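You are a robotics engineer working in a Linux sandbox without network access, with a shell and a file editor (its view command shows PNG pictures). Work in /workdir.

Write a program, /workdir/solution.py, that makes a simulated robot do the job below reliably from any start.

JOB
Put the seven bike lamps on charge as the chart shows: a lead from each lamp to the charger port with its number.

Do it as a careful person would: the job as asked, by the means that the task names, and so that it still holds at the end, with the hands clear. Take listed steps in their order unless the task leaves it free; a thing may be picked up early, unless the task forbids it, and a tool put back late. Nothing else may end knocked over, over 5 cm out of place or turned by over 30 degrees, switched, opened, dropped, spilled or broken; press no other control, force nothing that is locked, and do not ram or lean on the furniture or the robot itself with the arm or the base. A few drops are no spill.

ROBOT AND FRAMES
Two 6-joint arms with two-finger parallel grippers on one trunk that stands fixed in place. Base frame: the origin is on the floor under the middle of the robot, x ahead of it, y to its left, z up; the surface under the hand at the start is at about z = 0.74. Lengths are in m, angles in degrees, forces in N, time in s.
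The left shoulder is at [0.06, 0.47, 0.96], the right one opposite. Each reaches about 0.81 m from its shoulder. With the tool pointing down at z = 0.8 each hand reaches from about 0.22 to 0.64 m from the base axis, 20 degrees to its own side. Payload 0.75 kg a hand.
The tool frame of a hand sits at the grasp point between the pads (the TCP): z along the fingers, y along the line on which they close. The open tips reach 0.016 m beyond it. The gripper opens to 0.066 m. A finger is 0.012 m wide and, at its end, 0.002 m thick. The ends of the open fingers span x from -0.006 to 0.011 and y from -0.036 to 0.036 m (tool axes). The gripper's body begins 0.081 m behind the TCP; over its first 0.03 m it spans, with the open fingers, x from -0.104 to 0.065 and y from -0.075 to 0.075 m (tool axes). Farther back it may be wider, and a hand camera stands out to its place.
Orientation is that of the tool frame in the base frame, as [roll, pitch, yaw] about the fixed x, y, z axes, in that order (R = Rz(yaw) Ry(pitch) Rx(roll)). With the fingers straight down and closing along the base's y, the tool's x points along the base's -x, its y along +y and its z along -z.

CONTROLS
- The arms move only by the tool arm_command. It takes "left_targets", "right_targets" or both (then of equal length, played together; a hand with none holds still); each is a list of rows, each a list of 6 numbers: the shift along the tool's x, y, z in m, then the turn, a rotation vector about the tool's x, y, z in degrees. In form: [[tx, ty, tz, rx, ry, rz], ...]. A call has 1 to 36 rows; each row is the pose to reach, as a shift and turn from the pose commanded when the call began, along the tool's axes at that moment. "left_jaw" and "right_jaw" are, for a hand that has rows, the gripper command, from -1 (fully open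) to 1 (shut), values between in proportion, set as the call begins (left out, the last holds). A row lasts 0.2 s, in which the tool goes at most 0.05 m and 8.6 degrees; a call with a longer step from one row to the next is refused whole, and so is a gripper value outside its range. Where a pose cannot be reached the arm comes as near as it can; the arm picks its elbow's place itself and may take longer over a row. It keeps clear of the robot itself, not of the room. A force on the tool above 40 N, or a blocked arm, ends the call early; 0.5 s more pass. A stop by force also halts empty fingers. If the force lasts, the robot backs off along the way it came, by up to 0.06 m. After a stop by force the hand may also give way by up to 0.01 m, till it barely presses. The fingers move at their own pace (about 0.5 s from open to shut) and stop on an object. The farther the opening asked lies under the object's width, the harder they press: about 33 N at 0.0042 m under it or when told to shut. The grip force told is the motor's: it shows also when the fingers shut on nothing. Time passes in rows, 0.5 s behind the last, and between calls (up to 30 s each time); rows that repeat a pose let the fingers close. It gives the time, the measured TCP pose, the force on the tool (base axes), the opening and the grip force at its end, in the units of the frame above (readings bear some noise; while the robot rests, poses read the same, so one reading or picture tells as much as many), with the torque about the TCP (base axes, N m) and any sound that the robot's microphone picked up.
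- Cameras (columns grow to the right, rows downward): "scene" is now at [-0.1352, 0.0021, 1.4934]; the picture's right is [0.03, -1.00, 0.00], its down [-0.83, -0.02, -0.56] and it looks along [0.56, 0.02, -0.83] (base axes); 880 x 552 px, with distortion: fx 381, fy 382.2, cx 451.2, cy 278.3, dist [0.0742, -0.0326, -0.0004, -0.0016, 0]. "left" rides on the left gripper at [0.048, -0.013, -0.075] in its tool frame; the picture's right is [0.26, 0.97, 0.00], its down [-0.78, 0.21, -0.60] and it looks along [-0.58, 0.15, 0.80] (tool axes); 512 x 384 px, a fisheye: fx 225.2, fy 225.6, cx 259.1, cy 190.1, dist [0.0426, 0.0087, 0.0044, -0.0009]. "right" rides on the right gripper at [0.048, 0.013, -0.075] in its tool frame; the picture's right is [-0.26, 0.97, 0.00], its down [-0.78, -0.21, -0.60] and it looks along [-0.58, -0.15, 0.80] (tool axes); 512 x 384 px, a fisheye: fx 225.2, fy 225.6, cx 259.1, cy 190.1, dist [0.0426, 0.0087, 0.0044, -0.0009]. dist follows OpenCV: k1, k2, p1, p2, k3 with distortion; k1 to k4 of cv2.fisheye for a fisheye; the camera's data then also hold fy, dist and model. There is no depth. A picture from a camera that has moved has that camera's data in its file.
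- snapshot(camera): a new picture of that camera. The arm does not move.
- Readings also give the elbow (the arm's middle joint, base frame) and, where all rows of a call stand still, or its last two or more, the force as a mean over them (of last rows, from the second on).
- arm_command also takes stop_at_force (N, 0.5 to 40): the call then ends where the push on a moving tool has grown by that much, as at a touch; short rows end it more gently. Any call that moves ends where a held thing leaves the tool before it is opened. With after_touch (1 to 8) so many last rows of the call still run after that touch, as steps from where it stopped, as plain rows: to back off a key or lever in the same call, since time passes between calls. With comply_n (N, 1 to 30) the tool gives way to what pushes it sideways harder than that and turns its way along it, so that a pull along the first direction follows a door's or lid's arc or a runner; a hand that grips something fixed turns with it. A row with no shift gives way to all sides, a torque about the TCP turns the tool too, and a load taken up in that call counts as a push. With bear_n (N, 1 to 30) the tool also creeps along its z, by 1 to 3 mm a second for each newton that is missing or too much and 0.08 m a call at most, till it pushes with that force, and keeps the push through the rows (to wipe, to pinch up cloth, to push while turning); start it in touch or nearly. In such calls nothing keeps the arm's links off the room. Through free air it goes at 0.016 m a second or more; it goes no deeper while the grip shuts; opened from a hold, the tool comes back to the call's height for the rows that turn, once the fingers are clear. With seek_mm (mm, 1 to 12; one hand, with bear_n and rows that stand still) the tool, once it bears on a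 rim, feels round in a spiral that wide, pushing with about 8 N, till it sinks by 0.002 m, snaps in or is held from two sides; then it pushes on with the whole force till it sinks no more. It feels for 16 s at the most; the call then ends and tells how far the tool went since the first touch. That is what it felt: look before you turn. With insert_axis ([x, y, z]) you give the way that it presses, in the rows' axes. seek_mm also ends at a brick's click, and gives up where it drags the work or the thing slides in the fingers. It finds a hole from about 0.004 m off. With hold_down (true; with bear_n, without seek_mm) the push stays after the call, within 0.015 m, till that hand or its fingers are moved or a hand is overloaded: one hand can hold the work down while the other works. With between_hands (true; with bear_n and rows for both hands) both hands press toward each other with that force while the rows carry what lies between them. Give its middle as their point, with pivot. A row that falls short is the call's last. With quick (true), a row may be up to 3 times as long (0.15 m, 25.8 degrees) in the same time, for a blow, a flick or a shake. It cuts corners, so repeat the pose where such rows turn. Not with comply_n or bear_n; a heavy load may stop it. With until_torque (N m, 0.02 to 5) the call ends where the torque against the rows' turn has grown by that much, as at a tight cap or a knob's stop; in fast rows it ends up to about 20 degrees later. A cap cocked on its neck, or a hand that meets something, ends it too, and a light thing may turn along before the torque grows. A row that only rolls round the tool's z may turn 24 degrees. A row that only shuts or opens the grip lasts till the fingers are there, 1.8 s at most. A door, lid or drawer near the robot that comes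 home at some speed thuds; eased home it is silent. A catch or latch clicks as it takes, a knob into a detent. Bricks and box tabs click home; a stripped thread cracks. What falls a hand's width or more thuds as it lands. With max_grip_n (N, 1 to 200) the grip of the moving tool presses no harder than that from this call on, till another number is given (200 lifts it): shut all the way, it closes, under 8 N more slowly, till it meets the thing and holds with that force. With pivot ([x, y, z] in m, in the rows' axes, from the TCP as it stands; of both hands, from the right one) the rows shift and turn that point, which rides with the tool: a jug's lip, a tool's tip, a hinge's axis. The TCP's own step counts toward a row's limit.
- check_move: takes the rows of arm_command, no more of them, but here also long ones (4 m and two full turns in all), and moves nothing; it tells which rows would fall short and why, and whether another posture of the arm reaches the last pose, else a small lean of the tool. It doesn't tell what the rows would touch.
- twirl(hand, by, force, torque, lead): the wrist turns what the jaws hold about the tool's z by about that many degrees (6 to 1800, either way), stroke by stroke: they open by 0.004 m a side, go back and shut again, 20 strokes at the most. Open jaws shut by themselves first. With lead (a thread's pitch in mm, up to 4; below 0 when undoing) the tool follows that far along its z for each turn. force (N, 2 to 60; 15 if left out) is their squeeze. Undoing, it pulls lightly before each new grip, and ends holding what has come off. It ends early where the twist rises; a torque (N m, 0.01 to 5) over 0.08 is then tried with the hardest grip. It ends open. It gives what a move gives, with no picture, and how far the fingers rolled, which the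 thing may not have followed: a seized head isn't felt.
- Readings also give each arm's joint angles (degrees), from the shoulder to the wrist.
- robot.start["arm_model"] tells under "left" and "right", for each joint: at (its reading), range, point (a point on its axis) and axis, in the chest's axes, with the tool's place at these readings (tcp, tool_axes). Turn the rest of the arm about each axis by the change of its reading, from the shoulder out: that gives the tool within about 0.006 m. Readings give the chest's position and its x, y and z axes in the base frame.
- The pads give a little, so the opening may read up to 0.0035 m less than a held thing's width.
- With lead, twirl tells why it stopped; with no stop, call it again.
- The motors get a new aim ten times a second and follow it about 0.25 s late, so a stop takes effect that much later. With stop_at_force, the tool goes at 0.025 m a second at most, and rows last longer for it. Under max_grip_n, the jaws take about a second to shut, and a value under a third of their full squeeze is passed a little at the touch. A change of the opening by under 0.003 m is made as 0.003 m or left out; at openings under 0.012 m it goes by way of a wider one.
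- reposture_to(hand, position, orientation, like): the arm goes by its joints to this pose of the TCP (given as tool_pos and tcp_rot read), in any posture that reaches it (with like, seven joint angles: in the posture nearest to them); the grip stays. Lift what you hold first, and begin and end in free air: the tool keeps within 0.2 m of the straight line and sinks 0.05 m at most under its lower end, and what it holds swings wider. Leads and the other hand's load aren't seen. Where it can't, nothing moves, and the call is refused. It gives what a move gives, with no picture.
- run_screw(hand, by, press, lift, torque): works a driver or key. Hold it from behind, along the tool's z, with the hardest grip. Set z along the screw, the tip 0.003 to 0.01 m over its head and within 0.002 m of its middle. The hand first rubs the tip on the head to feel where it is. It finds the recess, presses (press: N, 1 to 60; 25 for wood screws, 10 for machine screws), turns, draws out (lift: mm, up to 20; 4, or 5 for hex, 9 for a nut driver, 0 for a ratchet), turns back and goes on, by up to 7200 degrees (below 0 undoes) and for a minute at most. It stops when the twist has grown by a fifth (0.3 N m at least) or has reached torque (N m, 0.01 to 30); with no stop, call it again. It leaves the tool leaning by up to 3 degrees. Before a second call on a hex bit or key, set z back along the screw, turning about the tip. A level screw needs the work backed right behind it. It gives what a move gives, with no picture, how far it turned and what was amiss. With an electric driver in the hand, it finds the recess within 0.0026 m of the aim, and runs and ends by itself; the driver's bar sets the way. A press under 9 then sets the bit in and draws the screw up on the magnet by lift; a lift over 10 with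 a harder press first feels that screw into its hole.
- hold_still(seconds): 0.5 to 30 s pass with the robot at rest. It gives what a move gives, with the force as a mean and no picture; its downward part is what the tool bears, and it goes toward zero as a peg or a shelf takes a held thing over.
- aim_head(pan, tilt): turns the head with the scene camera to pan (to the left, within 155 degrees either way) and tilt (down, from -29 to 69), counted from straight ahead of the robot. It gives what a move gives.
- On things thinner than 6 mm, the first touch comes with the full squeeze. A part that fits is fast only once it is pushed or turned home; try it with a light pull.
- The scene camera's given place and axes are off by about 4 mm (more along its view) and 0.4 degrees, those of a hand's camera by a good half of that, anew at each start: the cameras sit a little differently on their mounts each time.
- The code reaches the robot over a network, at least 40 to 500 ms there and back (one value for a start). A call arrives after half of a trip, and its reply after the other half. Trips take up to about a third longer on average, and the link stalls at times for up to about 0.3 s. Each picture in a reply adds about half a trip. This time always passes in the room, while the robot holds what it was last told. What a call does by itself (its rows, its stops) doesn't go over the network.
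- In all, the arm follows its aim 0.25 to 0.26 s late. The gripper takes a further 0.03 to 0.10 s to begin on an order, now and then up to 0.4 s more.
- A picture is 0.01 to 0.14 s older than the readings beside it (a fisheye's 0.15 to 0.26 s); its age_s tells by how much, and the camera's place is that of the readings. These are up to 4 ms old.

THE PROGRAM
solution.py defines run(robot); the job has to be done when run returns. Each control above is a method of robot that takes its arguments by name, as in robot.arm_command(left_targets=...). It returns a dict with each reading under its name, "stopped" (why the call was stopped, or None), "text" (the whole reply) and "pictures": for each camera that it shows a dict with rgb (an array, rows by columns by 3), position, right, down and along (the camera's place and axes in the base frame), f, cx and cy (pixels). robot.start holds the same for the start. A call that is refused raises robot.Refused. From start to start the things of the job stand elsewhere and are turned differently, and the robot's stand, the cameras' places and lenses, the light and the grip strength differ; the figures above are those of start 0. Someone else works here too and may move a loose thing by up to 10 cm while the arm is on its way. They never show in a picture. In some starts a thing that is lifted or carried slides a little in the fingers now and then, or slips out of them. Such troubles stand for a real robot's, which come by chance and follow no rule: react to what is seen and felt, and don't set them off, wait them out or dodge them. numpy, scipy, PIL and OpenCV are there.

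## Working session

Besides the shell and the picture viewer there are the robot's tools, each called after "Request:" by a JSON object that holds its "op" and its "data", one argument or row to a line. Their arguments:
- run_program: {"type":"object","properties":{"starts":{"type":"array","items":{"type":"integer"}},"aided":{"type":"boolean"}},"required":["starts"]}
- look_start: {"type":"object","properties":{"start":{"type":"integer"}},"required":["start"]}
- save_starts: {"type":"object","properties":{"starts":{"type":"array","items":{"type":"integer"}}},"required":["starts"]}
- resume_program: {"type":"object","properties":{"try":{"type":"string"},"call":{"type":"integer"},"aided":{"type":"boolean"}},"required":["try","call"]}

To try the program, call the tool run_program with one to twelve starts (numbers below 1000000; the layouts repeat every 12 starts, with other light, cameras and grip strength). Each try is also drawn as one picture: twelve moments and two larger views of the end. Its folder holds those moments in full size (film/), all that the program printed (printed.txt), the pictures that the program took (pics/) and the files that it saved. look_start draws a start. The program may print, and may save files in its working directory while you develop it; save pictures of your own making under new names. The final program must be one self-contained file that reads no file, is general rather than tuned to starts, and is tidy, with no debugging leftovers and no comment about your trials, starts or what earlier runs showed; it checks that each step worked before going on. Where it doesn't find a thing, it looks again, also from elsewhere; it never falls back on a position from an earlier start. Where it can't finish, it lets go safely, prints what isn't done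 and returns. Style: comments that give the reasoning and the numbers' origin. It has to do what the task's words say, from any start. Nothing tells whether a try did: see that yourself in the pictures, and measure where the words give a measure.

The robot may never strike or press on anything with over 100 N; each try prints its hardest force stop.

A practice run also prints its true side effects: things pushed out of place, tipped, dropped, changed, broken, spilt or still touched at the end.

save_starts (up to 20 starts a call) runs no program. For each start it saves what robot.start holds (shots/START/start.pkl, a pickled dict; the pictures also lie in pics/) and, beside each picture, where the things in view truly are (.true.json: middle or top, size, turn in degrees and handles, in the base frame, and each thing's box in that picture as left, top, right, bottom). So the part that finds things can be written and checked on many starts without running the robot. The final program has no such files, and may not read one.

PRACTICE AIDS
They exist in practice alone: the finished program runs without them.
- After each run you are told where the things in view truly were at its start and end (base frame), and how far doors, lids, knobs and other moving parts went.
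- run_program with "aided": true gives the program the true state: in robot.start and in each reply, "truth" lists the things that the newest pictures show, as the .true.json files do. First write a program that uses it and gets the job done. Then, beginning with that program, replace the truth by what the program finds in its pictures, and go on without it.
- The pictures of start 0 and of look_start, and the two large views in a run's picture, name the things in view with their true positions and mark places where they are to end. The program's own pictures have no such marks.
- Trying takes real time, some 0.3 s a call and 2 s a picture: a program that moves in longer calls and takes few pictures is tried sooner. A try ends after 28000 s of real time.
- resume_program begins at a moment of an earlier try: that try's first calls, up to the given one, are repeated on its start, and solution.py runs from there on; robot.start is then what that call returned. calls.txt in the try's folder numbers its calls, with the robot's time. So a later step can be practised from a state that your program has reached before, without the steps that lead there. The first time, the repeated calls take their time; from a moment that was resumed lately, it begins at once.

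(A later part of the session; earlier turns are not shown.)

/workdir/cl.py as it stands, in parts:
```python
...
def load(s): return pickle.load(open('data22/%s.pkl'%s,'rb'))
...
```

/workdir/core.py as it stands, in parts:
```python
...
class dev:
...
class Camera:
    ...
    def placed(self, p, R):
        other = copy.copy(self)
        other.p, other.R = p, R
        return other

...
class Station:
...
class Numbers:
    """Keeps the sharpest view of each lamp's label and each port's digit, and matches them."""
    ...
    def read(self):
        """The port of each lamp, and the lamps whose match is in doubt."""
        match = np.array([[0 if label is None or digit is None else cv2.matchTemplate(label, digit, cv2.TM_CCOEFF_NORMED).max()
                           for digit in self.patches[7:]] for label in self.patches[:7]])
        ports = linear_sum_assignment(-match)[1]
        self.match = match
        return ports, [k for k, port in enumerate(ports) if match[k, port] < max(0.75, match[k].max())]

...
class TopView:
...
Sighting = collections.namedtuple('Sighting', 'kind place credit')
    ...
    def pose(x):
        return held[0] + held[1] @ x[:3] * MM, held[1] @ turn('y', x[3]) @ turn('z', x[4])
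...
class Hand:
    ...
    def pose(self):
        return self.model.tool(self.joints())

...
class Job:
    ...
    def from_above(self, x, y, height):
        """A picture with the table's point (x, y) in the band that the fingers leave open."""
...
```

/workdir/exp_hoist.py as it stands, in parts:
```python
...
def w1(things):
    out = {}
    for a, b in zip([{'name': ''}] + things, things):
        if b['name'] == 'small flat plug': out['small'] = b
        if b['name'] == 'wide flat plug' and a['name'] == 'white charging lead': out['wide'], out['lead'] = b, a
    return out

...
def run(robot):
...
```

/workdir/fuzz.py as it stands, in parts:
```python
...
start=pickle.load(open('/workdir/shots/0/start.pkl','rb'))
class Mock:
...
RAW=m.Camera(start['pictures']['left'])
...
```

```bash
cd /workdir && cat > /tmp/mockexp.py <<'EOF'
import sys,json,glob,time; sys.argv=['x','0','0']
exec(open('/workdir/fuzz.py').read())
T=json.load(open(glob.glob('/workdir/shots/0/pics/*scene*.true.json')[0]))['things']
start['truth']=T
rng=np.random.default_rng(1); robot=Mock(rng,0.5)
import copy
def snap(camera):
    t=copy.deepcopy(T); w=m.w1(t); w['wide']['centre']=[.41,.44,.745]; w['small']['centre']=[.42,.39,.745]
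    return {'pictures':start['pictures'],'truth':t,'time':robot.r['time']}
robot.snapshot=snap
def look(s,station,skip=(),least=1):
    p,R=s.pose(); s.marks=list(range(10)); return RAW.placed(p+R@s.model.mount_p,R@s.model.mount_R)
m.Hand.look=look; J=m.Job
def find_station(s): s.station=m.Station(.52,.01,0); s.numbers=m.Numbers(s.station)
J.find_station=find_station; J.calibrate=lambda s,h:None
J.look_down=lambda s,x,y,h=.19:(s.from_above(x,y,h),[m.Sighting(m.WHITE_WIDE,np.array([.41,.44,0]),.9),m.Sighting(m.SMALL,np.array([.42,.39,10]),.9)])
def fit_plug(camera,kind,pose,guess,spread,rounds=7): robot.kind=kind; return np.array(guess,float),0.9
m.fit_plug=fit_plug; m.clutter=lambda c,own=0:np.zeros_like(c.grey)
m.dev.begin=lambda r:r
m.log=lambda *a: print(*a) if a[0]=='DATA' and 'lies' not in a[1] and 'hang' not in a[1] else None
t0=time.time(); m.dev.real=staticmethod(lambda:(time.time()-t0)*50)
m.run(robot); print(robot.r['time'])
EOF
python /tmp/mockexp.py 2>&1 | cut -c1-330 | head -40
```

```text
DATA {"what": "lay", "name": "small", "gap": 0.011800000000000001, "state": "flat", "flipped": false, "natural": 1, "side": 1, "favour": 45, "roll": 0, "heap": false, "place": [0.41, 0.395, 0.0], "slants": [[-45, 12], [-45, 0], [-45, 0], [-45, 0], [-30, 0], [-15, 0], [0, 0], [0, 0], [0, 0]]}
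DATA {"what": "lay", "name": "small", "gap": 0.011800000000000001, "state": "flat", "flipped": false, "natural": 1, "side": 1, "favour": 0, "roll": 0, "heap": false, "place": [0.41, 0.395, 0.0], "slants": [[0, 12], [0, 0], [0, 0], [0, 0], [0, 0], [0, 0], [0, 0], [0, 0], [0, 0]]}
DATA {"what": "lay", "name": "small", "gap": 0.011800000000000001, "state": "flat", "flipped": false, "natural": 1, "side": 1, "favour": 0, "roll": 0, "heap": false, "place": [0.41, 0.395, 0.0], "slants": [[0, 12], [0, 0], [0, 0], [0, 0], [0, 0], [0, 0], [0, 0], [0, 0], [0, 0]]}
DATA {"what": "lay", "name": "wide", "gap": 0.016800000000000002, "state": "flat", "flipped": false, "natural": -1, "side": -1, "favour": 75, "roll": 0, "heap": false, "place": [0.41, 0.445, 0.0], "slants": [[60, 48], [60, 36], [75, 24], [75, 12], [60, 0], [45, 0], [30, 0], [15, 0], [0, 0]]}
DATA {"what": "lay", "name": "wide", "gap": 0.016800000000000002, "state": "flat", "flipped": false, "natural": -1, "side": -1, "favour": 0, "roll": 0, "heap": false, "place": [0.41, 0.445, 0.0], "slants": [[0, 12], [0, 0], [0, 0], [0, 0], [0, 0], [0, 0], [0, 0], [0, 0], [0, 0]]}
DATA {"what": "lay", "name": "small", "gap": 0.011800000000000001, "state": "flat", "flipped": false, "natural": 1, "side": 1, "favour": 45, "roll": 0, "heap": false, "place": [0.41, 0.395, 0.0], "slants": [[-45, 12], [-45, 0], [-45, 0], [-45, 0], [-30, 0], [-15, 0], [0, 0], [0, 0], [0, 0]]}
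DATA {"what": "lay", "name": "wide", "gap": 0.016800000000000002, "state": "flat", "flipped": false, "natural": -1, "side": 1, "favour": 75, "roll": 0, "heap": true, "place": [0.41, 0.395, 0.0], "slants": [[-60, 12], [-75, 0], [-75, 0], [-75, 0], [-60, 0], [-45, 0], [-30, 0], [-15, 0], [0, 0]]}
DATA {"what": "lay", "name": "small", "gap": 0.011800000000000001, "state": "flat", "flipped": false, "natural": 1, "side": 1, "favour": -45, "roll": 0, "heap": false, "place": [0.41, 0.395, 0.0], "slants": [[45, 12], [45, 0], [45, 0], [45, 0], [30, 0], [15, 0], [0, 0], [0, 0], [0, 0]]}
DATA {"what": "lay", "name": "wide", "gap": 0.016800000000000002, "state": "flat", "flipped": false, "natural": -1, "side": -1, "favour": 45, "roll": 0, "heap": false, "place": [0.41, 0.445, 0.0], "slants": [[45, 24], [45, 12], [45, 0], [45, 0], [30, 0], [15, 0], [0, 0], [0, 0], [0, 0]]}
DATA {"what": "lay", "name": "wide", "gap": 0.019000000000000003, "state": "diag", "flipped": false, "natural": -1, "side": 1, "favour": 45, "roll": 0, "heap": false, "place": [0.41, 0.395, 0.0], "slants": [[-45, 12], [-45, 0], [-45, 0], [-45, 0], [-30, 0], [-15, 0], [0, 0], [0, 0], [0, 0]]}
DATA {"what": "lay", "name": "small", "gap": 0.0024, "state": "diag", "flipped": false, "natural": 1, "side": -1, "favour": 45, "roll": 0, "heap": false, "place": [0.41, 0.445, 0.0], "slants": [[45, 24], [45, 12], [45, 0], [45, 0], [30, 0], [15, 0], [0, 0], [0, 0], [0, 0]]}
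DATA {"what": "lay", "name": "small", "gap": 0.007800000000000001, "state": "edge", "flipped": false, "natural": 1, "side": 1, "favour": 0, "roll": -45, "heap": false, "place": [0.41, 0.395, 0.0], "slants": [[0, 12], [0, 0], [0, 0], [0, 0], [0, 0], [0, 0], [0, 0], [0, 0], [0, 0]]}
DATA {"what": "lay", "name": "wide", "gap": 0.016800000000000002, "state": "flat", "flipped": false, "natural": -1, "side": 1, "favour": -45, "roll": 0, "heap": false, "place": [0.41, 0.395, 0.0], "slants": [[45, 12], [45, 0], [45, 0], [45, 0], [30, 0], [15, 0], [0, 0], [0, 0], [0, 0]]}
DATA {"what": "lay", "name": "small", "gap": 0.011800000000000001, "state": "flat", "flipped": false, "natural": 1, "side": 1, "favour": 0, "roll": 0, "heap": false, "place": [0.41, 0.395, 0.0], "slants": [[0, 12], [0, 0], [0, 0], [0, 0], [0, 0], [0, 0], [0, 0], [0, 0], [0, 0]]}
DATA {"what": "lay", "name": "wide", "gap": 0.016800000000000002, "state": "flat", "flipped": false, "natural": -1, "side": 1, "favour": 45, "roll": 0, "heap": false, "place": [0.41, 0.395, 0.0], "slants": [[-45, 12], [-45, 0], [-45, 0], [-45, 0], [-30, 0], [-15, 0], [0, 0], [0, 0], [0, 0]]}
DATA {"what": "lay", "name": "small", "gap": 0.014000000000000002, "state": "diag", "flipped": false, "natural": 1, "side": -1, "favour": 45, "roll": 0, "heap": false, "place": [0.41, 0.445, 0.0], "slants": [[45, 24], [45, 12], [45, 0], [45, 0], [30, 0], [15, 0], [0, 0], [0, 0], [0, 0]]}
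DATA {"what": "lay", "name": "small", "gap": 0.0105, "state": "diag", "flipped": false, "natural": 1, "side": 1, "favour": 75, "roll": 0, "heap": false, "place": [0.41, 0.395, 0.0], "slants": [[-75, 48], [-75, 36], [-75, 24], [-75, 12], [-60, 0], [-45, 0], [-30, 0], [-15, 0], [0, 0]]}
DATA {"what": "lay", "name": "small", "gap": 0.007800000000000001, "state": "edge", "flipped": false, "natural": 1, "side": -1, "favour": 0, "roll": 45, "heap": false, "place": [0.41, 0.445, 0.0], "slants": [[0, 0], [0, 0], [0, 0], [0, 0], [0, 0], [0, 0], [0, 0], [0, 0], [0, 0]]}
DATA {"what": "lay", "name": "small", "gap": 0.007800000000000001, "state": "edge", "flipped": false, "natural": 1, "side": 1, "favour": 0, "roll": -45, "heap": false, "place": [0.41, 0.395, 0.0], "slants": [[0, 12], [0, 0], [0, 0], [0, 0], [0, 0], [0, 0], [0, 0], [0, 0], [0, 0]]}
DATA {"what": "lay", "name": "wide", "gap": 0.016800000000000002, "state": "flat", "flipped": false, "natural": -1, "side": -1, "favour": -45, "roll": 0, "heap": false, "place": [0.41, 0.445, 0.0], "slants": [[-45, 12], [-45, 0], [-45, 0], [-45, 0], [-30, 0], [-15, 0], [0, 0], [0, 0], [0, 0]]}
DATA {"what": "lay", "name": "wide", "gap": 0.016800000000000002, "state": "flat", "flipped": false, "natural": -1, "side": -1, "favour": 45, "roll": 0, "heap": false, "place": [0.41, 0.445, 0.0], "slants": [[45, 24], [45, 12], [45, 0], [45, 0], [30, 0], [15, 0], [0, 0], [0, 0], [0, 0]]}
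DATA {"what": "lay", "name": "wide", "gap": 0.016800000000000002, "state": "flat", "flipped": false, "natural": -1, "side": -1, "favour": 45, "roll": 0, "heap": false, "place": [0.41, 0.445, 0.0], "slants": [[45, 24], [45, 12], [45, 0], [45, 0], [30, 0], [15, 0], [0, 0], [0, 0], [0, 0]]}
DATA {"what": "lay", "name": "wide", "gap": 0.016800000000000002, "state": "flat", "flipped": false, "natural": -1, "side": -1, "favour": 45, "roll": 0, "heap": true, "place": [0.41, 0.445, 0.0], "slants": [[45, 12], [45, 0], [45, 0], [45, 0], [30, 0], [15, 0], [0, 0], [0, 0], [0, 0]]}
DATA {"what": "lay", "name": "wide", "gap": 0.019000000000000003, "state": "diag", "flipped": false, "natural": -1, "side": 1, "favour": -45, "roll": 0, "heap": false, "place": [0.41, 0.395, 0.0], "slants": [[45, 12], [45, 0], [45, 0], [45, 0], [30, 0], [15, 0], [0, 0], [0, 0], [0, 0]]}
DATA {"what": "lay", "name": "wide", "gap": 0.016800000000000002, "state": "flat", "flipped": false, "natural": -1, "side": 1, "favour": -45, "roll": 0, "heap": false, "place": [0.41, 0.395, 0.0], "slants": [[45, 12], [45, 0], [45, 0], [45, 0], [30, 0], [15, 0], [0, 0], [0, 0], [0, 0]]}
DATA {"what": "lay", "name": "small", "gap": 0.011800000000000001, "state": "flat", "flipped": false, "natural": 1, "side": 1, "favour": 45, "roll": 0, "heap": true, "place": [0.41, 0.395, 0.0], "slants": [[-45, 12], [-45, 0], [-45, 0], [-45, 0], [-30, 0], [-15, 0], [0, 0], [0, 0], [0, 0]]}
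DATA {"what": "lay", "name": "wide", "gap": 0.016800000000000002, "state": "flat", "flipped": false, "natural": -1, "side": -1, "favour": 75, "roll": 0, "heap": false, "place": [0.41, 0.445, 0.0], "slants": [[60, 48], [60, 36], [75, 24], [75, 12], [60, 0], [45, 0], [30, 0], [15, 0], [0, 0]]}
DATA {"what": "lay", "name": "wide", "gap": 0.0088, "state": "edge", "flipped": false, "natural": -1, "side": -1, "favour": 45, "roll": 45, "heap": false, "place": [0.41, 0.445, 0.0], "slants": [[45, 0], [45, 0], [45, 0], [45, 0], [30, 0], [15, 0], [0, 0], [0, 0], [0, 0]]}
DATA {"what": "lay", "name": "wide", "gap": 0.016800000000000002, "state": "flat", "flipped": false, "natural": -1, "side": -1, "favour": 45, "roll": 0, "heap": false, "place": [0.41, 0.445, 0.0], "slants": [[45, 24], [45, 12], [45, 0], [45, 0], [30, 0], [15, 0], [0, 0], [0, 0], [0, 0]]}
DATA {"what": "lay", "name": "wide", "gap": 0.016800000000000002, "state": "flat", "flipped": false, "natural": -1, "side": -1, "favour": 45, "roll": 0, "heap": false, "place": [0.41, 0.445, 0.0], "slants": [[45, 24], [45, 12], [45, 0], [45, 0], [30, 0], [15, 0], [0, 0], [0, 0], [0, 0]]}
DATA {"what": "lay", "name": "small", "gap": 0.011800000000000001, "state": "flat", "flipped": false, "natural": 1, "side": 1, "favour": 0, "roll": 0, "heap": false, "place": [0.41, 0.395, 0.0], "slants": [[0, 12], [0, 0], [0, 0], [0, 0], [0, 0], [0, 0], [0, 0], [0, 0], [0, 0]]}
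DATA {"what": "lay", "name": "wide", "gap": 0.016800000000000002, "state": "flat", "flipped": false, "natural": -1, "side": -1, "favour": -45, "roll": 0, "heap": false, "place": [0.41, 0.445, 0.0], "slants": [[-45, 12], [-45, 0], [-45, 0], [-45, 0], [-30, 0], [-15, 0], [0, 0], [0, 0], [0, 0]]}
DATA {"what": "lay", "name": "wide", "gap": 0.0088, "state": "edge", "flipped": false, "natural": -1, "side": 1, "favour": 0, "roll": -45, "heap": false, "place": [0.41, 0.395, 0.0], "slants": [[0, 12], [0, 0], [0, 0], [0, 0], [0, 0], [0, 0], [0, 0], [0, 0], [0, 0]]}
DATA {"what": "lay", "name": "small", "gap": 0.0105, "state": "diag", "flipped": false, "natural": 1, "side": -1, "favour": 45, "roll": 0, "heap": false, "place": [0.41, 0.445, 0.0], "slants": [[45, 24], [45, 12], [45, 0], [45, 0], [30, 0], [15, 0], [0, 0], [0, 0], [0, 0]]}
DATA {"what": "lay", "name": "small", "gap": 0.011800000000000001, "state": "flat", "flipped": false, "natural": 1, "side": -1, "favour": -45, "roll": 0, "heap": true, "place": [0.41, 0.445, 0.0], "slants": [[-45, 12], [-45, 0], [-45, 0], [-45, 0], [-30, 0], [-15, 0], [0, 0], [0, 0], [0, 0]]}
DATA {"what": "lay", "name": "wide", "gap": 0.016800000000000002, "state": "flat", "flipped": false, "natural": -1, "side": -1, "favour": 45, "roll": 0, "heap": false, "place": [0.41, 0.445, 0.0], "slants": [[45, 24], [45, 12], [45, 0], [45, 0], [30, 0], [15, 0], [0, 0], [0, 0], [0, 0]]}
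DATA {"what": "lay", "name": "small", "gap": 0.011800000000000001, "state": "flat", "flipped": false, "natural": 1, "side": -1, "favour": 45, "roll": 0, "heap": false, "place": [0.41, 0.445, 0.0], "slants": [[45, 24], [45, 12], [45, 0], [45, 0], [30, 0], [15, 0], [0, 0], [0, 0], [0, 0]]}
DATA {"what": "lay", "name": "wide", "gap": 0.016800000000000002, "state": "flat", "flipped": false, "natural": -1, "side": -1, "favour": 0, "roll": 0, "heap": false, "place": [0.41, 0.445, 0.0], "slants": [[0, 12], [0, 0], [0, 0], [0, 0], [0, 0], [0, 0], [0, 0], [0, 0], [0, 0]]}
DATA {"what": "lay", "name": "small", "gap": 0.011800000000000001, "state": "flat", "flipped": false, "natural": 1, "side": 1, "favour": 0, "roll": 0, "heap": false, "place": [0.41, 0.395, 0.0], "slants": [[0, 12], [0, 0], [0, 0], [0, 0], [0, 0], [0, 0], [0, 0], [0, 0], [0, 0]]}
DATA {"what": "lay", "name": "wide", "gap": 0.016800000000000002, "state": "flat", "flipped": false, "natural": -1, "side": 1, "favour": 75, "roll": 0, "heap": false, "place": [0.41, 0.395, 0.0], "slants": [[-75, 48], [-75, 36], [-75, 24], [-75, 12], [-60, 0], [-45, 0], [-30, 0], [-15, 0], [0, 0]]}
```

Request:
{"op": "run_program", "data": {
  "starts": [102,103,104,105,106,107,108,109,110,111,112,113],
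  "aided": true
}}

```text
start 102: the program ran to its end; ended at 53 s after 25 calls; force stops 0; side effects: none; picture: runs/024_start102/film.png
truly, at the start (base frame, m): black charging lead middle [0.266, 0.343, 0.742]; wide flat plug middle [0.385, 0.35, 0.745], turned -97.0 degrees; round plug middle [0.38, 0.308, 0.746], turned -97.0 degrees; black charging lead middle [0.321, 0.159, 0.742]; wide flat plug middle [0.447, 0.163, 0.745], turned -87.0 degrees; round plug middle [0.426, 0.131, 0.746], turned -95.0 degrees; black charging lead middle [0.34, 0.08, 0.742]; wide flat plug middle [0.457, 0.056, 0.745], turned -108.0 degrees; round plug middle [0.442, 0.018, 0.746], turned -113.0 degrees; black charging lead middle [0.361, -0.157, 0.743]; wide flat plug middle [0.479, -0.162, 0.745], turned -99.0 degrees; round plug middle [0.472, -0.203, 0.746], turned -103.0 degrees; white charging lead middle [0.365, 0.287, 0.742]; wide flat plug middle [0.486, 0.301, 0.745], turned -115.0 degrees; small flat plug middle [0.467, 0.264, 0.744], turned -115.0 degrees; white charging lead middle [0.319, -0.108, 0.743]
truly, at the end (base frame, m): black charging lead middle [0.38, 0.017, 0.747]; wide flat plug middle [0.474, 0.041, 0.76], turned -95.0 degrees; round plug middle [0.5, 0.049, 0.748], turned -58.0 degrees; black charging lead middle [0.323, 0.156, 0.742]; wide flat plug middle [0.447, 0.163, 0.745], turned -87.0 degrees; round plug middle [0.431, 0.117, 0.746], turned -97.0 degrees; black charging lead middle [0.34, 0.081, 0.742]; wide flat plug middle [0.457, 0.057, 0.745], turned -109.0 degrees; round plug middle [0.442, 0.018, 0.746], turned -113.0 degrees; black charging lead middle [0.361, -0.157, 0.743]; wide flat plug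 middle [0.479, -0.162, 0.745], turned -99.0 degrees; round plug middle [0.472, -0.203, 0.746], turned -103.0 degrees; white charging lead middle [0.365, 0.287, 0.742]; wide flat plug middle [0.486, 0.301, 0.745], turned -115.0 degrees; small flat plug middle [0.467, 0.264, 0.744], turned -115.0 degrees; white charging lead middle [0.319, -0.108, 0.743]
Traceback (most recent call last):
  File "solution.py", line 1898, in run
    hoist(plug, grip, np.array([0.42, 0.12, 0]), -1, 0); break
    ~~~~~^^^^^^^^^^^^^^^^^^^^^^^^^^^^^^^^^^^^^^^^^^^^^^
  File "solution.py", line 1862, in hoist
    t = robot.snapshot(camera='scene')['time']; at, A = hand.pose()
        ~~~~~~~~~~~~~~~~~~~~~~~~~~~~~~^^^^^^^^
KeyError: 'time'

start 103: the program ran to its end; ended at 58 s after 25 calls; force stops 0; side effects: none; picture: runs/024_start103/film.png
truly, at the start (base frame, m): black charging lead middle [0.282, 0.292, 0.742]; wide flat plug middle [0.379, 0.362, 0.745], turned -64.0 degrees; round plug middle [0.397, 0.324, 0.746], turned -64.0 degrees; black charging lead middle [0.29, 0.06, 0.742]; wide flat plug middle [0.382, 0.136, 0.745], turned -61.0 degrees; round plug middle [0.403, 0.099, 0.746], turned -61.0 degrees; black charging lead middle [0.363, 0.119, 0.744]; wide flat plug middle [0.48, 0.134, 0.745], turned -96.0 degrees; round plug middle [0.475, 0.093, 0.746], turned -96.0 degrees; black charging lead middle [0.287, -0.104, 0.744]; wide flat plug middle [0.395, -0.152, 0.746], turned -129.0 degrees; round plug middle [0.372, -0.19, 0.746], turned -123.0 degrees; white charging lead middle [0.363, 0.285, 0.744]; wide flat plug middle [0.483, 0.266, 0.745], turned -121.0 degrees; small flat plug middle [0.461, 0.23, 0.744], turned -121.0 degrees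; white charging lead middle [0.354, -0.102, 0.743]
truly, at the end (base frame, m): black charging lead middle [0.37, 0.127, 0.749]; wide flat plug middle [0.446, 0.035, 0.748], turned 15.0 degrees; round plug middle [0.459, 0.07, 0.746], turned 38.0 degrees; black charging lead middle [0.29, 0.06, 0.742]; wide flat plug middle [0.382, 0.136, 0.745], turned -61.0 degrees; round plug middle [0.403, 0.099, 0.746], turned -61.0 degrees; black charging lead middle [0.363, 0.119, 0.744]; wide flat plug middle [0.48, 0.134, 0.745], turned -96.0 degrees; round plug middle [0.475, 0.093, 0.746], turned -96.0 degrees; black charging lead middle [0.287, -0.104, 0.744]; wide flat plug middle [0.395, -0.152, 0.746], turned -129.0 degrees; round plug middle [0.372, -0.19, 0.746], turned -123.0 degrees; white charging lead middle [0.389, 0.33, 0.757]; wide flat plug middle [0.492, 0.273, 0.751], turned 145.0 degrees; small flat plug middle [0.465, 0.243, 0.746], turned -159.0 degrees; white charging lead middle [0.354, -0.102, 0.743]
Traceback (most recent call last):
  File "solution.py", line 1898, in run
    hoist(plug, grip, np.array([0.42, 0.12, 0]), -1, 0); break
    ~~~~~^^^^^^^^^^^^^^^^^^^^^^^^^^^^^^^^^^^^^^^^^^^^^^
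  File "solution.py", line 1862, in hoist
    t = robot.snapshot(camera='scene')['time']; at, A = hand.pose()
        ~~~~~~~~~~~~~~~~~~~~~~~~~~~~~~^^^^^^^^
KeyError: 'time'

start 104: the program ran to its end; ended at 55 s after 25 calls; force stops 0; side effects: none; picture: runs/024_start104/film.png
truly, at the start (base frame, m): black charging lead middle [0.387, 0.312, 0.742]; wide flat plug middle [0.501, 0.347, 0.745], turned -83.0 degrees; round plug middle [0.506, 0.305, 0.746], turned -83.0 degrees; black charging lead middle [0.293, 0.185, 0.743]; wide flat plug middle [0.405, 0.145, 0.745], turned -118.0 degrees; round plug middle [0.384, 0.108, 0.746], turned -120.0 degrees; black charging lead middle [0.318, 0.069, 0.742]; wide flat plug middle [0.434, 0.042, 0.745], turned -113.0 degrees; round plug middle [0.418, 0.004, 0.746], turned -113.0 degrees; black charging lead middle [0.339, -0.133, 0.742]; wide flat plug middle [0.456, -0.138, 0.745], turned -101.0 degrees; round plug middle [0.45, -0.179, 0.746], turned -103.0 degrees; white charging lead middle [0.348, 0.204, 0.743]; wide flat plug middle [0.451, 0.245, 0.745], turned -87.0 degrees; small flat plug middle [0.474, 0.205, 0.744], turned -80.0 degrees; white charging lead middle [0.327, -0.068, 0.743]
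truly, at the end (base frame, m): black charging lead middle [0.382, 0.123, 0.75]; wide flat plug middle [0.459, 0.022, 0.752], turned 23.0 degrees; round plug middle [0.454, 0.059, 0.746], turned 22.0 degrees; black charging lead middle [0.293, 0.185, 0.743]; wide flat plug middle [0.405, 0.145, 0.745], turned -118.0 degrees; round plug middle [0.384, 0.108, 0.746], turned -120.0 degrees; black charging lead middle [0.315, 0.068, 0.742]; wide flat plug middle [0.433, 0.036, 0.745], turned -120.0 degrees; round plug middle [0.409, 0.003, 0.746], turned -107.0 degrees; black charging lead middle [0.339, -0.133, 0.742]; wide flat plug middle [0.456, -0.138, 0.745], turned -101.0 degrees; round plug middle [0.45, -0.179, 0.746], turned -103.0 degrees; white charging lead middle [0.348, 0.204, 0.743]; wide flat plug middle [0.451, 0.245, 0.745], turned -87.0 degrees; small flat plug middle [0.474, 0.205, 0.744], turned -80.0 degrees; white charging lead middle [0.327, -0.068, 0.743]
Traceback (most recent call last):
  File "solution.py", line 1898, in run
    hoist(plug, grip, np.array([0.42, 0.12, 0]), -1, 0); break
    ~~~~~^^^^^^^^^^^^^^^^^^^^^^^^^^^^^^^^^^^^^^^^^^^^^^
  File "solution.py", line 1862, in hoist
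    t = robot.snapshot(camera='scene')['time']; at, A = hand.pose()
        ~~~~~~~~~~~~~~~~~~~~~~~~~~~~~~^^^^^^^^
KeyError: 'time'

start 105: the program ran to its end; ended at 54 s after 25 calls; force stops 0; side effects: none; picture: runs/024_start105/film.png
truly, at the start (base frame, m): black charging lead middle [0.333, 0.39, 0.742]; wide flat plug middle [0.452, 0.389, 0.745], turned -100.0 degrees; round plug middle [0.445, 0.348, 0.746], turned -100.0 degrees; black charging lead middle [0.305, 0.13, 0.742]; wide flat plug middle [0.426, 0.162, 0.745], turned -73.0 degrees; round plug middle [0.415, 0.129, 0.746], turned -82.0 degrees; black charging lead middle [0.333, 0.051, 0.742]; wide flat plug middle [0.448, 0.078, 0.745], turned -84.0 degrees; round plug middle [0.452, 0.037, 0.746], turned -88.0 degrees; black charging lead middle [0.358, -0.197, 0.742]; wide flat plug middle [0.45, -0.142, 0.745], turned -80.0 degrees; round plug middle [0.485, -0.174, 0.746], turned -73.0 degrees; white charging lead middle [0.384, 0.19, 0.742]; wide flat plug middle [0.495, 0.233, 0.745], turned -79.0 degrees; small flat plug middle [0.502, 0.191, 0.744], turned -79.0 degrees; white charging lead middle [0.283, -0.057, 0.742]
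truly, at the end (base frame, m): black charging lead middle [0.376, 0.124, 0.746]; wide flat plug middle [0.475, 0.052, 0.746], turned -101.0 degrees; round plug middle [0.443, 0.05, 0.746], turned -115.0 degrees; black charging lead middle [0.304, 0.131, 0.742]; wide flat plug middle [0.425, 0.146, 0.745], turned -89.0 degrees; round plug middle [0.415, 0.129, 0.746], turned -82.0 degrees; black charging lead middle [0.333, 0.051, 0.742]; wide flat plug middle [0.448, 0.079, 0.745], turned -84.0 degrees; round plug middle [0.452, 0.033, 0.746], turned -92.0 degrees; black charging lead middle [0.358, -0.197, 0.742]; wide flat plug middle [0.45, -0.142, 0.745], turned -80.0 degrees; round plug middle [0.485, -0.174, 0.746], turned -73.0 degrees; white charging lead middle [0.384, 0.19, 0.742]; wide flat plug middle [0.495, 0.233, 0.745], turned -79.0 degrees; small flat plug middle [0.502, 0.191, 0.744], turned -79.0 degrees; white charging lead middle [0.283, -0.057, 0.742]
Traceback (most recent call last):
  File "solution.py", line 1898, in run
    hoist(plug, grip, np.array([0.42, 0.12, 0]), -1, 0); break
    ~~~~~^^^^^^^^^^^^^^^^^^^^^^^^^^^^^^^^^^^^^^^^^^^^^^
  File "solution.py", line 1862, in hoist
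    t = robot.snapshot(camera='scene')['time']; at, A = hand.pose()
        ~~~~~~~~~~~~~~~~~~~~~~~~~~~~~~^^^^^^^^
KeyError: 'time'

start 106: the program ran to its end; ended at 63 s after 25 calls; force stops 0; side effects: none; picture: runs/024_start106/film.png
truly, at the start (base frame, m): black charging lead middle [0.308, 0.41, 0.742]; wide flat plug middle [0.419, 0.366, 0.745], turned -122.0 degrees; round plug middle [0.396, 0.33, 0.746], turned -122.0 degrees; black charging lead middle [0.323, 0.165, 0.742]; wide flat plug middle [0.44, 0.141, 0.745], turned -112.0 degrees; round plug middle [0.425, 0.102, 0.746], turned -112.0 degrees; black charging lead middle [0.283, 0.053, 0.742]; wide flat plug middle [0.41, 0.047, 0.745], turned -100.0 degrees; round plug middle [0.386, 0.018, 0.746], turned -93.0 degrees; black charging lead middle [0.311, -0.177, 0.742]; wide flat plug middle [0.426, -0.147, 0.745], turned -86.0 degrees; round plug middle [0.429, -0.189, 0.746], turned -86.0 degrees; white charging lead middle [0.349, 0.265, 0.742]; wide flat plug middle [0.465, 0.24, 0.745], turned -112.0 degrees; small flat plug middle [0.448, 0.201, 0.744], turned -112.0 degrees; white charging lead middle [0.342, -0.03, 0.742]
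truly, at the end (base frame, m): black charging lead middle [0.368, 0.097, 0.744]; wide flat plug middle [0.485, 0.072, 0.748], turned -91.0 degrees; round plug middle [0.467, 0.044, 0.746], turned -105.0 degrees; black charging lead middle [0.323, 0.165, 0.742]; wide flat plug middle [0.44, 0.141, 0.745], turned -112.0 degrees; round plug middle [0.425, 0.102, 0.746], turned -112.0 degrees; black charging lead middle [0.283, 0.053, 0.742]; wide flat plug middle [0.41, 0.047, 0.745], turned -99.0 degrees; round plug middle [0.386, 0.018, 0.746], turned -93.0 degrees; black charging lead middle [0.311, -0.177, 0.742]; wide flat plug middle [0.426, -0.147, 0.745], turned -86.0 degrees; round plug middle [0.429, -0.189, 0.746], turned -86.0 degrees; white charging lead middle [0.349, 0.265, 0.742]; wide flat plug middle [0.465, 0.24, 0.745], turned -112.0 degrees; small flat plug middle [0.448, 0.201, 0.744], turned -112.0 degrees; white charging lead middle [0.342, -0.03, 0.742]
Traceback (most recent call last):
  File "solution.py", line 1898, in run
    hoist(plug, grip, np.array([0.42, 0.12, 0]), -1, 0); break
    ~~~~~^^^^^^^^^^^^^^^^^^^^^^^^^^^^^^^^^^^^^^^^^^^^^^
  File "solution.py", line 1862, in hoist
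    t = robot.snapshot(camera='scene')['time']; at, A = hand.pose()
        ~~~~~~~~~~~~~~~~~~~~~~~~~~~~~~^^^^^^^^
KeyError: 'time'

start 107: the program ran to its end; ended at 52 s after 25 calls; force stops 0; side effects: none; picture: runs/024_start107/film.png
truly, at the start (base frame, m): black charging lead middle [0.301, 0.308, 0.742]; wide flat plug middle [0.418, 0.325, 0.745], turned -92.0 degrees; round plug middle [0.417, 0.283, 0.746], turned -92.0 degrees; black charging lead middle [0.353, 0.147, 0.742]; wide flat plug middle [0.472, 0.151, 0.745], turned -98.0 degrees; round plug middle [0.466, 0.109, 0.746], turned -98.0 degrees; black charging lead middle [0.325, 0.034, 0.742]; wide flat plug middle [0.444, 0.029, 0.745], turned -102.0 degrees; round plug middle [0.435, -0.012, 0.746], turned -103.0 degrees; black charging lead middle [0.349, -0.16, 0.743]; wide flat plug middle [0.462, -0.152, 0.745], turned -96.0 degrees; round plug middle [0.469, -0.193, 0.746], turned -98.0 degrees; white charging lead middle [0.38, 0.246, 0.742]; wide flat plug middle [0.5, 0.231, 0.745], turned -119.0 degrees; small flat plug middle [0.479, 0.194, 0.744], turned -119.0 degrees; white charging lead middle [0.307, -0.102, 0.743]
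truly, at the end (base frame, m): black charging lead middle [0.362, 0.083, 0.743]; wide flat plug middle [0.468, 0.064, 0.753], turned -101.0 degrees; round plug middle [0.476, 0.053, 0.746], turned -86.0 degrees; black charging lead middle [0.353, 0.147, 0.742]; wide flat plug middle [0.472, 0.151, 0.745], turned -98.0 degrees; round plug middle [0.466, 0.109, 0.746], turned -98.0 degrees; black charging lead middle [0.324, 0.034, 0.742]; wide flat plug middle [0.442, 0.029, 0.745], turned -104.0 degrees; round plug middle [0.435, -0.012, 0.746], turned -103.0 degrees; black charging lead middle [0.349, -0.16, 0.743]; wide flat plug middle [0.462, -0.152, 0.745], turned -96.0 degrees; round plug middle [0.469, -0.193, 0.746], turned -98.0 degrees; white charging lead middle [0.38, 0.246, 0.742]; wide flat plug middle [0.5, 0.231, 0.745], turned -119.0 degrees; small flat plug middle [0.479, 0.194, 0.744], turned -119.0 degrees; white charging lead middle [0.307, -0.102, 0.743]
Traceback (most recent call last):
  File "solution.py", line 1898, in run
    hoist(plug, grip, np.array([0.42, 0.12, 0]), -1, 0); break
    ~~~~~^^^^^^^^^^^^^^^^^^^^^^^^^^^^^^^^^^^^^^^^^^^^^^
  File "solution.py", line 1862, in hoist
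    t = robot.snapshot(camera='scene')['time']; at, A = hand.pose()
        ~~~~~~~~~~~~~~~~~~~~~~~~~~~~~~^^^^^^^^
KeyError: 'time'

start 108: the program ran to its end; ended at 55 s after 25 calls; force stops 0; side effects: none; picture: runs/024_start108/film.png
truly, at the start (base frame, m): black charging lead middle [0.313, 0.258, 0.743]; wide flat plug middle [0.4, 0.34, 0.745], turned -54.0 degrees; round plug middle [0.423, 0.305, 0.746], turned -57.0 degrees; black charging lead middle [0.298, 0.153, 0.744]; wide flat plug middle [0.422, 0.128, 0.745], turned -103.0 degrees; round plug middle [0.392, 0.097, 0.746], turned -106.0 degrees; black charging lead middle [0.294, 0.06, 0.742]; wide flat plug middle [0.41, 0.033, 0.745], turned -113.0 degrees; round plug middle [0.394, -0.005, 0.746], turned -113.0 degrees; black charging lead middle [0.377, -0.213, 0.742]; wide flat plug middle [0.476, -0.162, 0.745], turned -59.0 degrees; round plug middle [0.498, -0.198, 0.746], turned -59.0 degrees; white charging lead middle [0.307, 0.195, 0.743]; wide flat plug middle [0.417, 0.219, 0.745], turned -88.0 degrees; small flat plug middle [0.43, 0.183, 0.744], turned -93.0 degrees; white charging lead middle [0.289, -0.092, 0.742]
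truly, at the end (base frame, m): black charging lead middle [0.359, 0.088, 0.746]; wide flat plug middle [0.475, 0.056, 0.749], turned -93.0 degrees; round plug middle [0.458, 0.044, 0.746], turned -97.0 degrees; black charging lead middle [0.3, 0.158, 0.743]; wide flat plug middle [0.422, 0.129, 0.745], turned -107.0 degrees; round plug middle [0.392, 0.097, 0.746], turned -107.0 degrees; black charging lead middle [0.294, 0.06, 0.742]; wide flat plug middle [0.41, 0.033, 0.745], turned -113.0 degrees; round plug middle [0.394, -0.005, 0.746], turned -113.0 degrees; black charging lead middle [0.377, -0.213, 0.742]; wide flat plug middle [0.476, -0.162, 0.745], turned -59.0 degrees; round plug middle [0.498, -0.198, 0.746], turned -59.0 degrees; white charging lead middle [0.313, 0.231, 0.742]; wide flat plug middle [0.428, 0.285, 0.745], turned -84.0 degrees; small flat plug middle [0.43, 0.183, 0.744], turned -93.0 degrees; white charging lead middle [0.289, -0.092, 0.742]
Traceback (most recent call last):
  File "solution.py", line 1898, in run
    hoist(plug, grip, np.array([0.42, 0.12, 0]), -1, 0); break
    ~~~~~^^^^^^^^^^^^^^^^^^^^^^^^^^^^^^^^^^^^^^^^^^^^^^
  File "solution.py", line 1862, in hoist
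    t = robot.snapshot(camera='scene')['time']; at, A = hand.pose()
        ~~~~~~~~~~~~~~~~~~~~~~~~~~~~~~^^^^^^^^
KeyError: 'time'

start 109: the program ran to its end; ended at 54 s after 25 calls; force stops 0; side effects: none; picture: runs/024_start109/film.png
truly, at the start (base frame, m): black charging lead middle [0.311, 0.365, 0.743]; wide flat plug middle [0.446, 0.357, 0.745], turned -96.0 degrees; round plug middle [0.399, 0.323, 0.746], turned -90.0 degrees; black charging lead middle [0.344, 0.08, 0.742]; wide flat plug middle [0.43, 0.162, 0.745], turned -57.0 degrees; round plug middle [0.453, 0.127, 0.746], turned -57.0 degrees; black charging lead middle [0.293, -0.023, 0.743]; wide flat plug middle [0.403, 0.039, 0.745], turned -66.0 degrees; round plug middle [0.398, 0.003, 0.746], turned -62.0 degrees; black charging lead middle [0.343, -0.2, 0.742]; wide flat plug middle [0.437, -0.132, 0.745], turned -58.0 degrees; round plug middle [0.46, -0.168, 0.746], turned -58.0 degrees; white charging lead middle [0.358, 0.284, 0.742]; wide flat plug middle [0.474, 0.262, 0.745], turned -108.0 degrees; small flat plug middle [0.459, 0.224, 0.744], turned -114.0 degrees; white charging lead middle [0.328, -0.073, 0.742]
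truly, at the end (base frame, m): black charging lead middle [0.396, 0.145, 0.746]; wide flat plug middle [0.457, 0.039, 0.745], turned -127.0 degrees; round plug middle [0.452, 0.065, 0.746], turned -129.0 degrees; black charging lead middle [0.344, 0.08, 0.742]; wide flat plug middle [0.431, 0.16, 0.745], turned -56.0 degrees; round plug middle [0.453, 0.127, 0.746], turned -57.0 degrees; black charging lead middle [0.293, -0.023, 0.743]; wide flat plug middle [0.403, 0.039, 0.745], turned -66.0 degrees; round plug middle [0.398, 0.003, 0.746], turned -62.0 degrees; black charging lead middle [0.343, -0.2, 0.742]; wide flat plug middle [0.437, -0.132, 0.745], turned -58.0 degrees; round plug middle [0.46, -0.168, 0.746], turned -58.0 degrees; white charging lead middle [0.358, 0.284, 0.742]; wide flat plug middle [0.474, 0.262, 0.745], turned -108.0 degrees; small flat plug middle [0.459, 0.224, 0.744], turned -114.0 degrees; white charging lead middle [0.328, -0.073, 0.742]
Traceback (most recent call last):
  File "solution.py", line 1898, in run
    hoist(plug, grip, np.array([0.42, 0.12, 0]), -1, 0); break
    ~~~~~^^^^^^^^^^^^^^^^^^^^^^^^^^^^^^^^^^^^^^^^^^^^^^
  File "solution.py", line 1862, in hoist
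    t = robot.snapshot(camera='scene')['time']; at, A = hand.pose()
        ~~~~~~~~~~~~~~~~~~~~~~~~~~~~~~^^^^^^^^
KeyError: 'time'

start 110: the program ran to its end; ended at 53 s after 25 calls; force stops 0; side effects: none; picture: runs/024_start110/film.png
truly, at the start (base frame, m): black charging lead middle [0.346, 0.333, 0.742]; wide flat plug middle [0.454, 0.383, 0.745], turned -75.0 degrees; round plug middle [0.465, 0.342, 0.746], turned -75.0 degrees; black charging lead middle [0.333, 0.116, 0.742]; wide flat plug middle [0.451, 0.128, 0.745], turned -94.0 degrees; round plug middle [0.448, 0.087, 0.746], turned -94.0 degrees; black charging lead middle [0.329, -0.007, 0.742]; wide flat plug middle [0.436, 0.046, 0.745], turned -74.0 degrees; round plug middle [0.447, 0.005, 0.746], turned -74.0 degrees; black charging lead middle [0.353, -0.225, 0.743]; wide flat plug middle [0.446, -0.151, 0.745], turned -61.0 degrees; round plug middle [0.467, -0.187, 0.746], turned -61.0 degrees; white charging lead middle [0.317, 0.247, 0.742]; wide flat plug middle [0.435, 0.239, 0.745], turned -104.0 degrees; small flat plug middle [0.424, 0.198, 0.744], turned -104.0 degrees; white charging lead middle [0.353, -0.089, 0.742]
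truly, at the end (base frame, m): black charging lead middle [0.379, 0.134, 0.746]; wide flat plug middle [0.465, 0.04, 0.745], turned -125.0 degrees; round plug middle [0.446, 0.07, 0.746], turned -110.0 degrees; black charging lead middle [0.333, 0.116, 0.742]; wide flat plug middle [0.451, 0.128, 0.745], turned -94.0 degrees; round plug middle [0.448, 0.086, 0.746], turned -94.0 degrees; black charging lead middle [0.323, -0.012, 0.742]; wide flat plug middle [0.42, 0.042, 0.745], turned -76.0 degrees; round plug middle [0.447, 0.005, 0.746], turned -74.0 degrees; black charging lead middle [0.353, -0.225, 0.743]; wide flat plug middle [0.446, -0.151, 0.745], turned -61.0 degrees; round plug middle [0.467, -0.187, 0.746], turned -61.0 degrees; white charging lead middle [0.317, 0.247, 0.742]; wide flat plug middle [0.435, 0.239, 0.745], turned -104.0 degrees; small flat plug middle [0.424, 0.199, 0.744], turned -105.0 degrees; white charging lead middle [0.353, -0.089, 0.742]
Traceback (most recent call last):
  File "solution.py", line 1898, in run
    hoist(plug, grip, np.array([0.42, 0.12, 0]), -1, 0); break
    ~~~~~^^^^^^^^^^^^^^^^^^^^^^^^^^^^^^^^^^^^^^^^^^^^^^
  File "solution.py", line 1862, in hoist
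    t = robot.snapshot(camera='scene')['time']; at, A = hand.pose()
        ~~~~~~~~~~~~~~~~~~~~~~~~~~~~~~^^^^^^^^
KeyError: 'time'

start 111: the program ran to its end; ended at 58 s after 25 calls; force stops 0; side effects: none; picture: runs/024_start111/film.png
truly, at the start (base frame, m): black charging lead middle [0.377, 0.302, 0.742]; wide flat plug middle [0.493, 0.325, 0.745], turned -89.0 degrees; round plug middle [0.495, 0.283, 0.746], turned -89.0 degrees; black charging lead middle [0.281, 0.108, 0.742]; wide flat plug middle [0.391, 0.152, 0.745], turned -78.0 degrees; round plug middle [0.4, 0.111, 0.746], turned -78.0 degrees; black charging lead middle [0.333, 0.013, 0.742]; wide flat plug middle [0.448, 0.044, 0.745], turned -85.0 degrees; round plug middle [0.452, 0.002, 0.746], turned -85.0 degrees; black charging lead middle [0.308, -0.205, 0.742]; wide flat plug middle [0.406, -0.137, 0.745], turned -65.0 degrees; round plug middle [0.423, -0.175, 0.746], turned -65.0 degrees; white charging lead middle [0.272, 0.184, 0.742]; wide flat plug middle [0.374, 0.245, 0.745], turned -69.0 degrees; small flat plug middle [0.388, 0.205, 0.744], turned -69.0 degrees; white charging lead middle [0.335, -0.083, 0.742]
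truly, at the end (base frame, m): black charging lead middle [0.381, 0.054, 0.743]; wide flat plug middle [0.496, 0.062, 0.747], turned -89.0 degrees; round plug middle [0.497, 0.019, 0.746], turned -98.0 degrees; black charging lead middle [0.281, 0.108, 0.742]; wide flat plug middle [0.391, 0.152, 0.745], turned -78.0 degrees; round plug middle [0.4, 0.111, 0.746], turned -78.0 degrees; black charging lead middle [0.335, 0.013, 0.742]; wide flat plug middle [0.451, 0.041, 0.745], turned -85.0 degrees; round plug middle [0.452, 0.002, 0.746], turned -85.0 degrees; black charging lead middle [0.308, -0.205, 0.742]; wide flat plug middle [0.406, -0.137, 0.745], turned -65.0 degrees; round plug middle [0.423, -0.175, 0.746], turned -65.0 degrees; white charging lead middle [0.272, 0.184, 0.742]; wide flat plug middle [0.374, 0.245, 0.745], turned -69.0 degrees; small flat plug middle [0.388, 0.205, 0.744], turned -69.0 degrees; white charging lead middle [0.335, -0.083, 0.742]
Traceback (most recent call last):
  File "solution.py", line 1898, in run
    hoist(plug, grip, np.array([0.42, 0.12, 0]), -1, 0); break
    ~~~~~^^^^^^^^^^^^^^^^^^^^^^^^^^^^^^^^^^^^^^^^^^^^^^
  File "solution.py", line 1862, in hoist
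    t = robot.snapshot(camera='scene')['time']; at, A = hand.pose()
        ~~~~~~~~~~~~~~~~~~~~~~~~~~~~~~^^^^^^^^
KeyError: 'time'

start 112: the program ran to its end; ended at 55 s after 25 calls; force stops 0; side effects: none; picture: runs/024_start112/film.png
truly, at the start (base frame, m): black charging lead middle [0.302, 0.287, 0.743]; wide flat plug middle [0.4, 0.354, 0.745], turned -66.0 degrees; round plug middle [0.417, 0.316, 0.746], turned -69.0 degrees; black charging lead middle [0.29, 0.187, 0.744]; wide flat plug middle [0.397, 0.135, 0.745], turned -124.0 degrees; round plug middle [0.373, 0.101, 0.746], turned -125.0 degrees; black charging lead middle [0.351, 0.035, 0.742]; wide flat plug middle [0.469, 0.056, 0.745], turned -90.0 degrees; round plug middle [0.469, 0.014, 0.746], turned -90.0 degrees; black charging lead middle [0.36, -0.164, 0.744]; wide flat plug middle [0.475, -0.129, 0.745], turned -81.0 degrees; round plug middle [0.478, -0.171, 0.746], turned -81.0 degrees; white charging lead middle [0.286, 0.236, 0.745]; wide flat plug middle [0.398, 0.264, 0.745], turned -86.0 degrees; small flat plug middle [0.405, 0.224, 0.744], turned -90.0 degrees; white charging lead middle [0.297, -0.104, 0.742]
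truly, at the end (base frame, m): black charging lead middle [0.375, 0.026, 0.747]; wide flat plug middle [0.476, 0.035, 0.748], turned -104.0 degrees; round plug middle [0.454, 0.107, 0.747], turned -24.0 degrees; black charging lead middle [0.412, 0.259, 0.744]; wide flat plug middle [0.388, 0.175, 0.745], turned 129.0 degrees; round plug middle [0.359, 0.135, 0.746], turned 169.0 degrees; black charging lead middle [0.352, 0.035, 0.742]; wide flat plug middle [0.47, 0.056, 0.745], turned -90.0 degrees; round plug middle [0.469, 0.013, 0.746], turned -91.0 degrees; black charging lead middle [0.36, -0.164, 0.744]; wide flat plug middle [0.475, -0.129, 0.745], turned -81.0 degrees; round plug middle [0.478, -0.171, 0.746], turned -81.0 degrees; white charging lead middle [0.316, 0.241, 0.743]; wide flat plug middle [0.429, 0.287, 0.745], turned -86.0 degrees; small flat plug middle [0.435, 0.192, 0.746], turned -99.0 degrees; white charging lead middle [0.297, -0.104, 0.742]
Traceback (most recent call last):
  File "solution.py", line 1898, in run
    hoist(plug, grip, np.array([0.42, 0.12, 0]), -1, 0); break
    ~~~~~^^^^^^^^^^^^^^^^^^^^^^^^^^^^^^^^^^^^^^^^^^^^^^
  File "solution.py", line 1862, in hoist
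    t = robot.snapshot(camera='scene')['time']; at, A = hand.pose()
        ~~~~~~~~~~~~~~~~~~~~~~~~~~~~~~^^^^^^^^
KeyError: 'time'

start 113: the program ran to its end; ended at 58 s after 25 calls; force stops 0; side effects: none; picture: runs/024_start113/film.png
truly, at the start (base frame, m): black charging lead middle [0.357, 0.381, 0.742]; wide flat plug middle [0.475, 0.394, 0.745], turned -94.0 degrees; round plug middle [0.472, 0.352, 0.746], turned -94.0 degrees; black charging lead middle [0.342, 0.077, 0.744]; wide flat plug middle [0.447, 0.146, 0.745], turned -67.0 degrees; round plug middle [0.451, 0.105, 0.746], turned -66.0 degrees; black charging lead middle [0.29, 0.008, 0.744]; wide flat plug middle [0.402, 0.047, 0.745], turned -83.0 degrees; round plug middle [0.41, 0.006, 0.746], turned -82.0 degrees; black charging lead middle [0.366, -0.166, 0.742]; wide flat plug middle [0.485, -0.157, 0.745], turned -96.0 degrees; round plug middle [0.48, -0.199, 0.746], turned -96.0 degrees; white charging lead middle [0.332, 0.187, 0.742]; wide flat plug middle [0.442, 0.233, 0.745], turned -77.0 degrees; small flat plug middle [0.45, 0.192, 0.744], turned -77.0 degrees; white charging lead middle [0.353, 0.01, 0.743]
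truly, at the end (base frame, m): black charging lead middle [0.384, 0.137, 0.747]; wide flat plug middle [0.462, 0.046, 0.755], turned -111.0 degrees; round plug middle [0.451, 0.066, 0.747], turned -117.0 degrees; black charging lead middle [0.343, 0.076, 0.743]; wide flat plug middle [0.447, 0.146, 0.745], turned -67.0 degrees; round plug middle [0.451, 0.105, 0.746], turned -59.0 degrees; black charging lead middle [0.29, 0.009, 0.744]; wide flat plug middle [0.402, 0.047, 0.745], turned -83.0 degrees; round plug middle [0.41, 0.006, 0.746], turned -82.0 degrees; black charging lead middle [0.366, -0.166, 0.742]; wide flat plug middle [0.485, -0.157, 0.745], turned -96.0 degrees; round plug middle [0.48, -0.199, 0.746], turned -96.0 degrees; white charging lead middle [0.332, 0.187, 0.742]; wide flat plug middle [0.442, 0.233, 0.745], turned -77.0 degrees; small flat plug middle [0.45, 0.192, 0.744], turned -78.0 degrees; white charging lead middle [0.354, 0.009, 0.743]
Traceback (most recent call last):
  File "solution.py", line 1898, in run
    hoist(plug, grip, np.array([0.42, 0.12, 0]), -1, 0); break
    ~~~~~^^^^^^^^^^^^^^^^^^^^^^^^^^^^^^^^^^^^^^^^^^^^^^
  File "solution.py", line 1862, in hoist
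    t = robot.snapshot(camera='scene')['time']; at, A = hand.pose()
        ~~~~~~~~~~~~~~~~~~~~~~~~~~~~~~^^^^^^^^
KeyError: 'time'
```

```bash
cd /workdir && cat > /tmp/t.py <<'EOF'
import dev as D, glob, numpy as np
from core import *
for d in sorted(glob.glob('runs/024_*')):
    L=D.load(d); i=max(i for i,e in enumerate(L) if e[0]=='snapshot'); r=L[i][2]
    if d.endswith('102'): print(r.keys(), r['text'][:300]); print([ (e[0], [t['name'][:5] for t in e[2]['truth']]) for e in L if e[0]=='snapshot'][-2])
    hang=[t for t in r['truth'] if 'plug' in t['name'] and t['centre'][2]>0.752]
    print(d[-3:], [(t['name'][:5],t['centre'],t['yaw'],t['tilt'],t['foot_top_z']) for t in hang])
EOF
python /tmp/t.py
```

```text
dict_keys(['stopped', 'text', 'taken', 'truth', 'pictures']) taken
('snapshot', ['black', 'wide ', 'round', 'black', 'wide ', 'round', 'black', 'wide ', 'round', 'black', 'wide ', 'round', 'white', 'wide ', 'small', 'white'])
102 [('wide ', [0.477, 0.055, 1.202], -90.0, 151, [1.18, 1.224]), ('round', [0.452, 0.06, 0.78], 94.0, 3, [0.757, 0.803])]
103 [('wide ', [0.483, 0.056, 1.201], -89.0, 150, [1.179, 1.223]), ('round', [0.465, 0.053, 0.779], 96.0, 2, [0.756, 0.802])]
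104 [('wide ', [0.478, 0.049, 1.205], -89.0, 153, [1.182, 1.227]), ('round', [0.465, 0.036, 0.782], 95.0, 3, [0.759, 0.805])]
105 [('wide ', [0.477, 0.061, 1.205], -90.0, 154, [1.183, 1.228]), ('round', [0.454, 0.07, 0.782], 93.0, 3, [0.759, 0.805])]
106 [('wide ', [0.482, 0.06, 1.203], -89.0, 150, [1.181, 1.225]), ('round', [0.46, 0.05, 0.781], 95.0, 3, [0.758, 0.804])]
107 [('wide ', [0.486, 0.064, 1.2], -90.0, 150, [1.178, 1.222]), ('round', [0.472, 0.04, 0.779], 94.0, 6, [0.755, 0.802])]
108 [('wide ', [0.48, 0.054, 1.193], -90.0, 137, [1.173, 1.213]), ('round', [0.465, 0.033, 0.776], 98.0, 8, [0.752, 0.799])]
109 [('wide ', [0.473, 0.053, 1.201], -90.0, 150, [1.179, 1.223]), ('round', [0.45, 0.044, 0.779], 93.0, 2, [0.756, 0.802])]
110 [('wide ', [0.475, 0.055, 1.205], -90.0, 151, [1.183, 1.227]), ('round', [0.45, 0.056, 0.783], 93.0, 2, [0.76, 0.806])]
111 [('wide ', [0.476, 0.058, 1.204], -90.0, 150, [1.181, 1.226]), ('round', [0.462, 0.027, 0.783], 94.0, 6, [0.759, 0.806])]
112 [('wide ', [0.47, 0.05, 1.202], -90.0, 150, [1.18, 1.224]), ('round', [0.43, 0.212, 0.814], 80.0, 21, [0.79, 0.837])]
113 [('wide ', [0.476, 0.055, 1.204], -89.0, 150, [1.182, 1.226]), ('round', [0.453, 0.056, 0.781], 94.0, 2, [0.758, 0.804])]
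```

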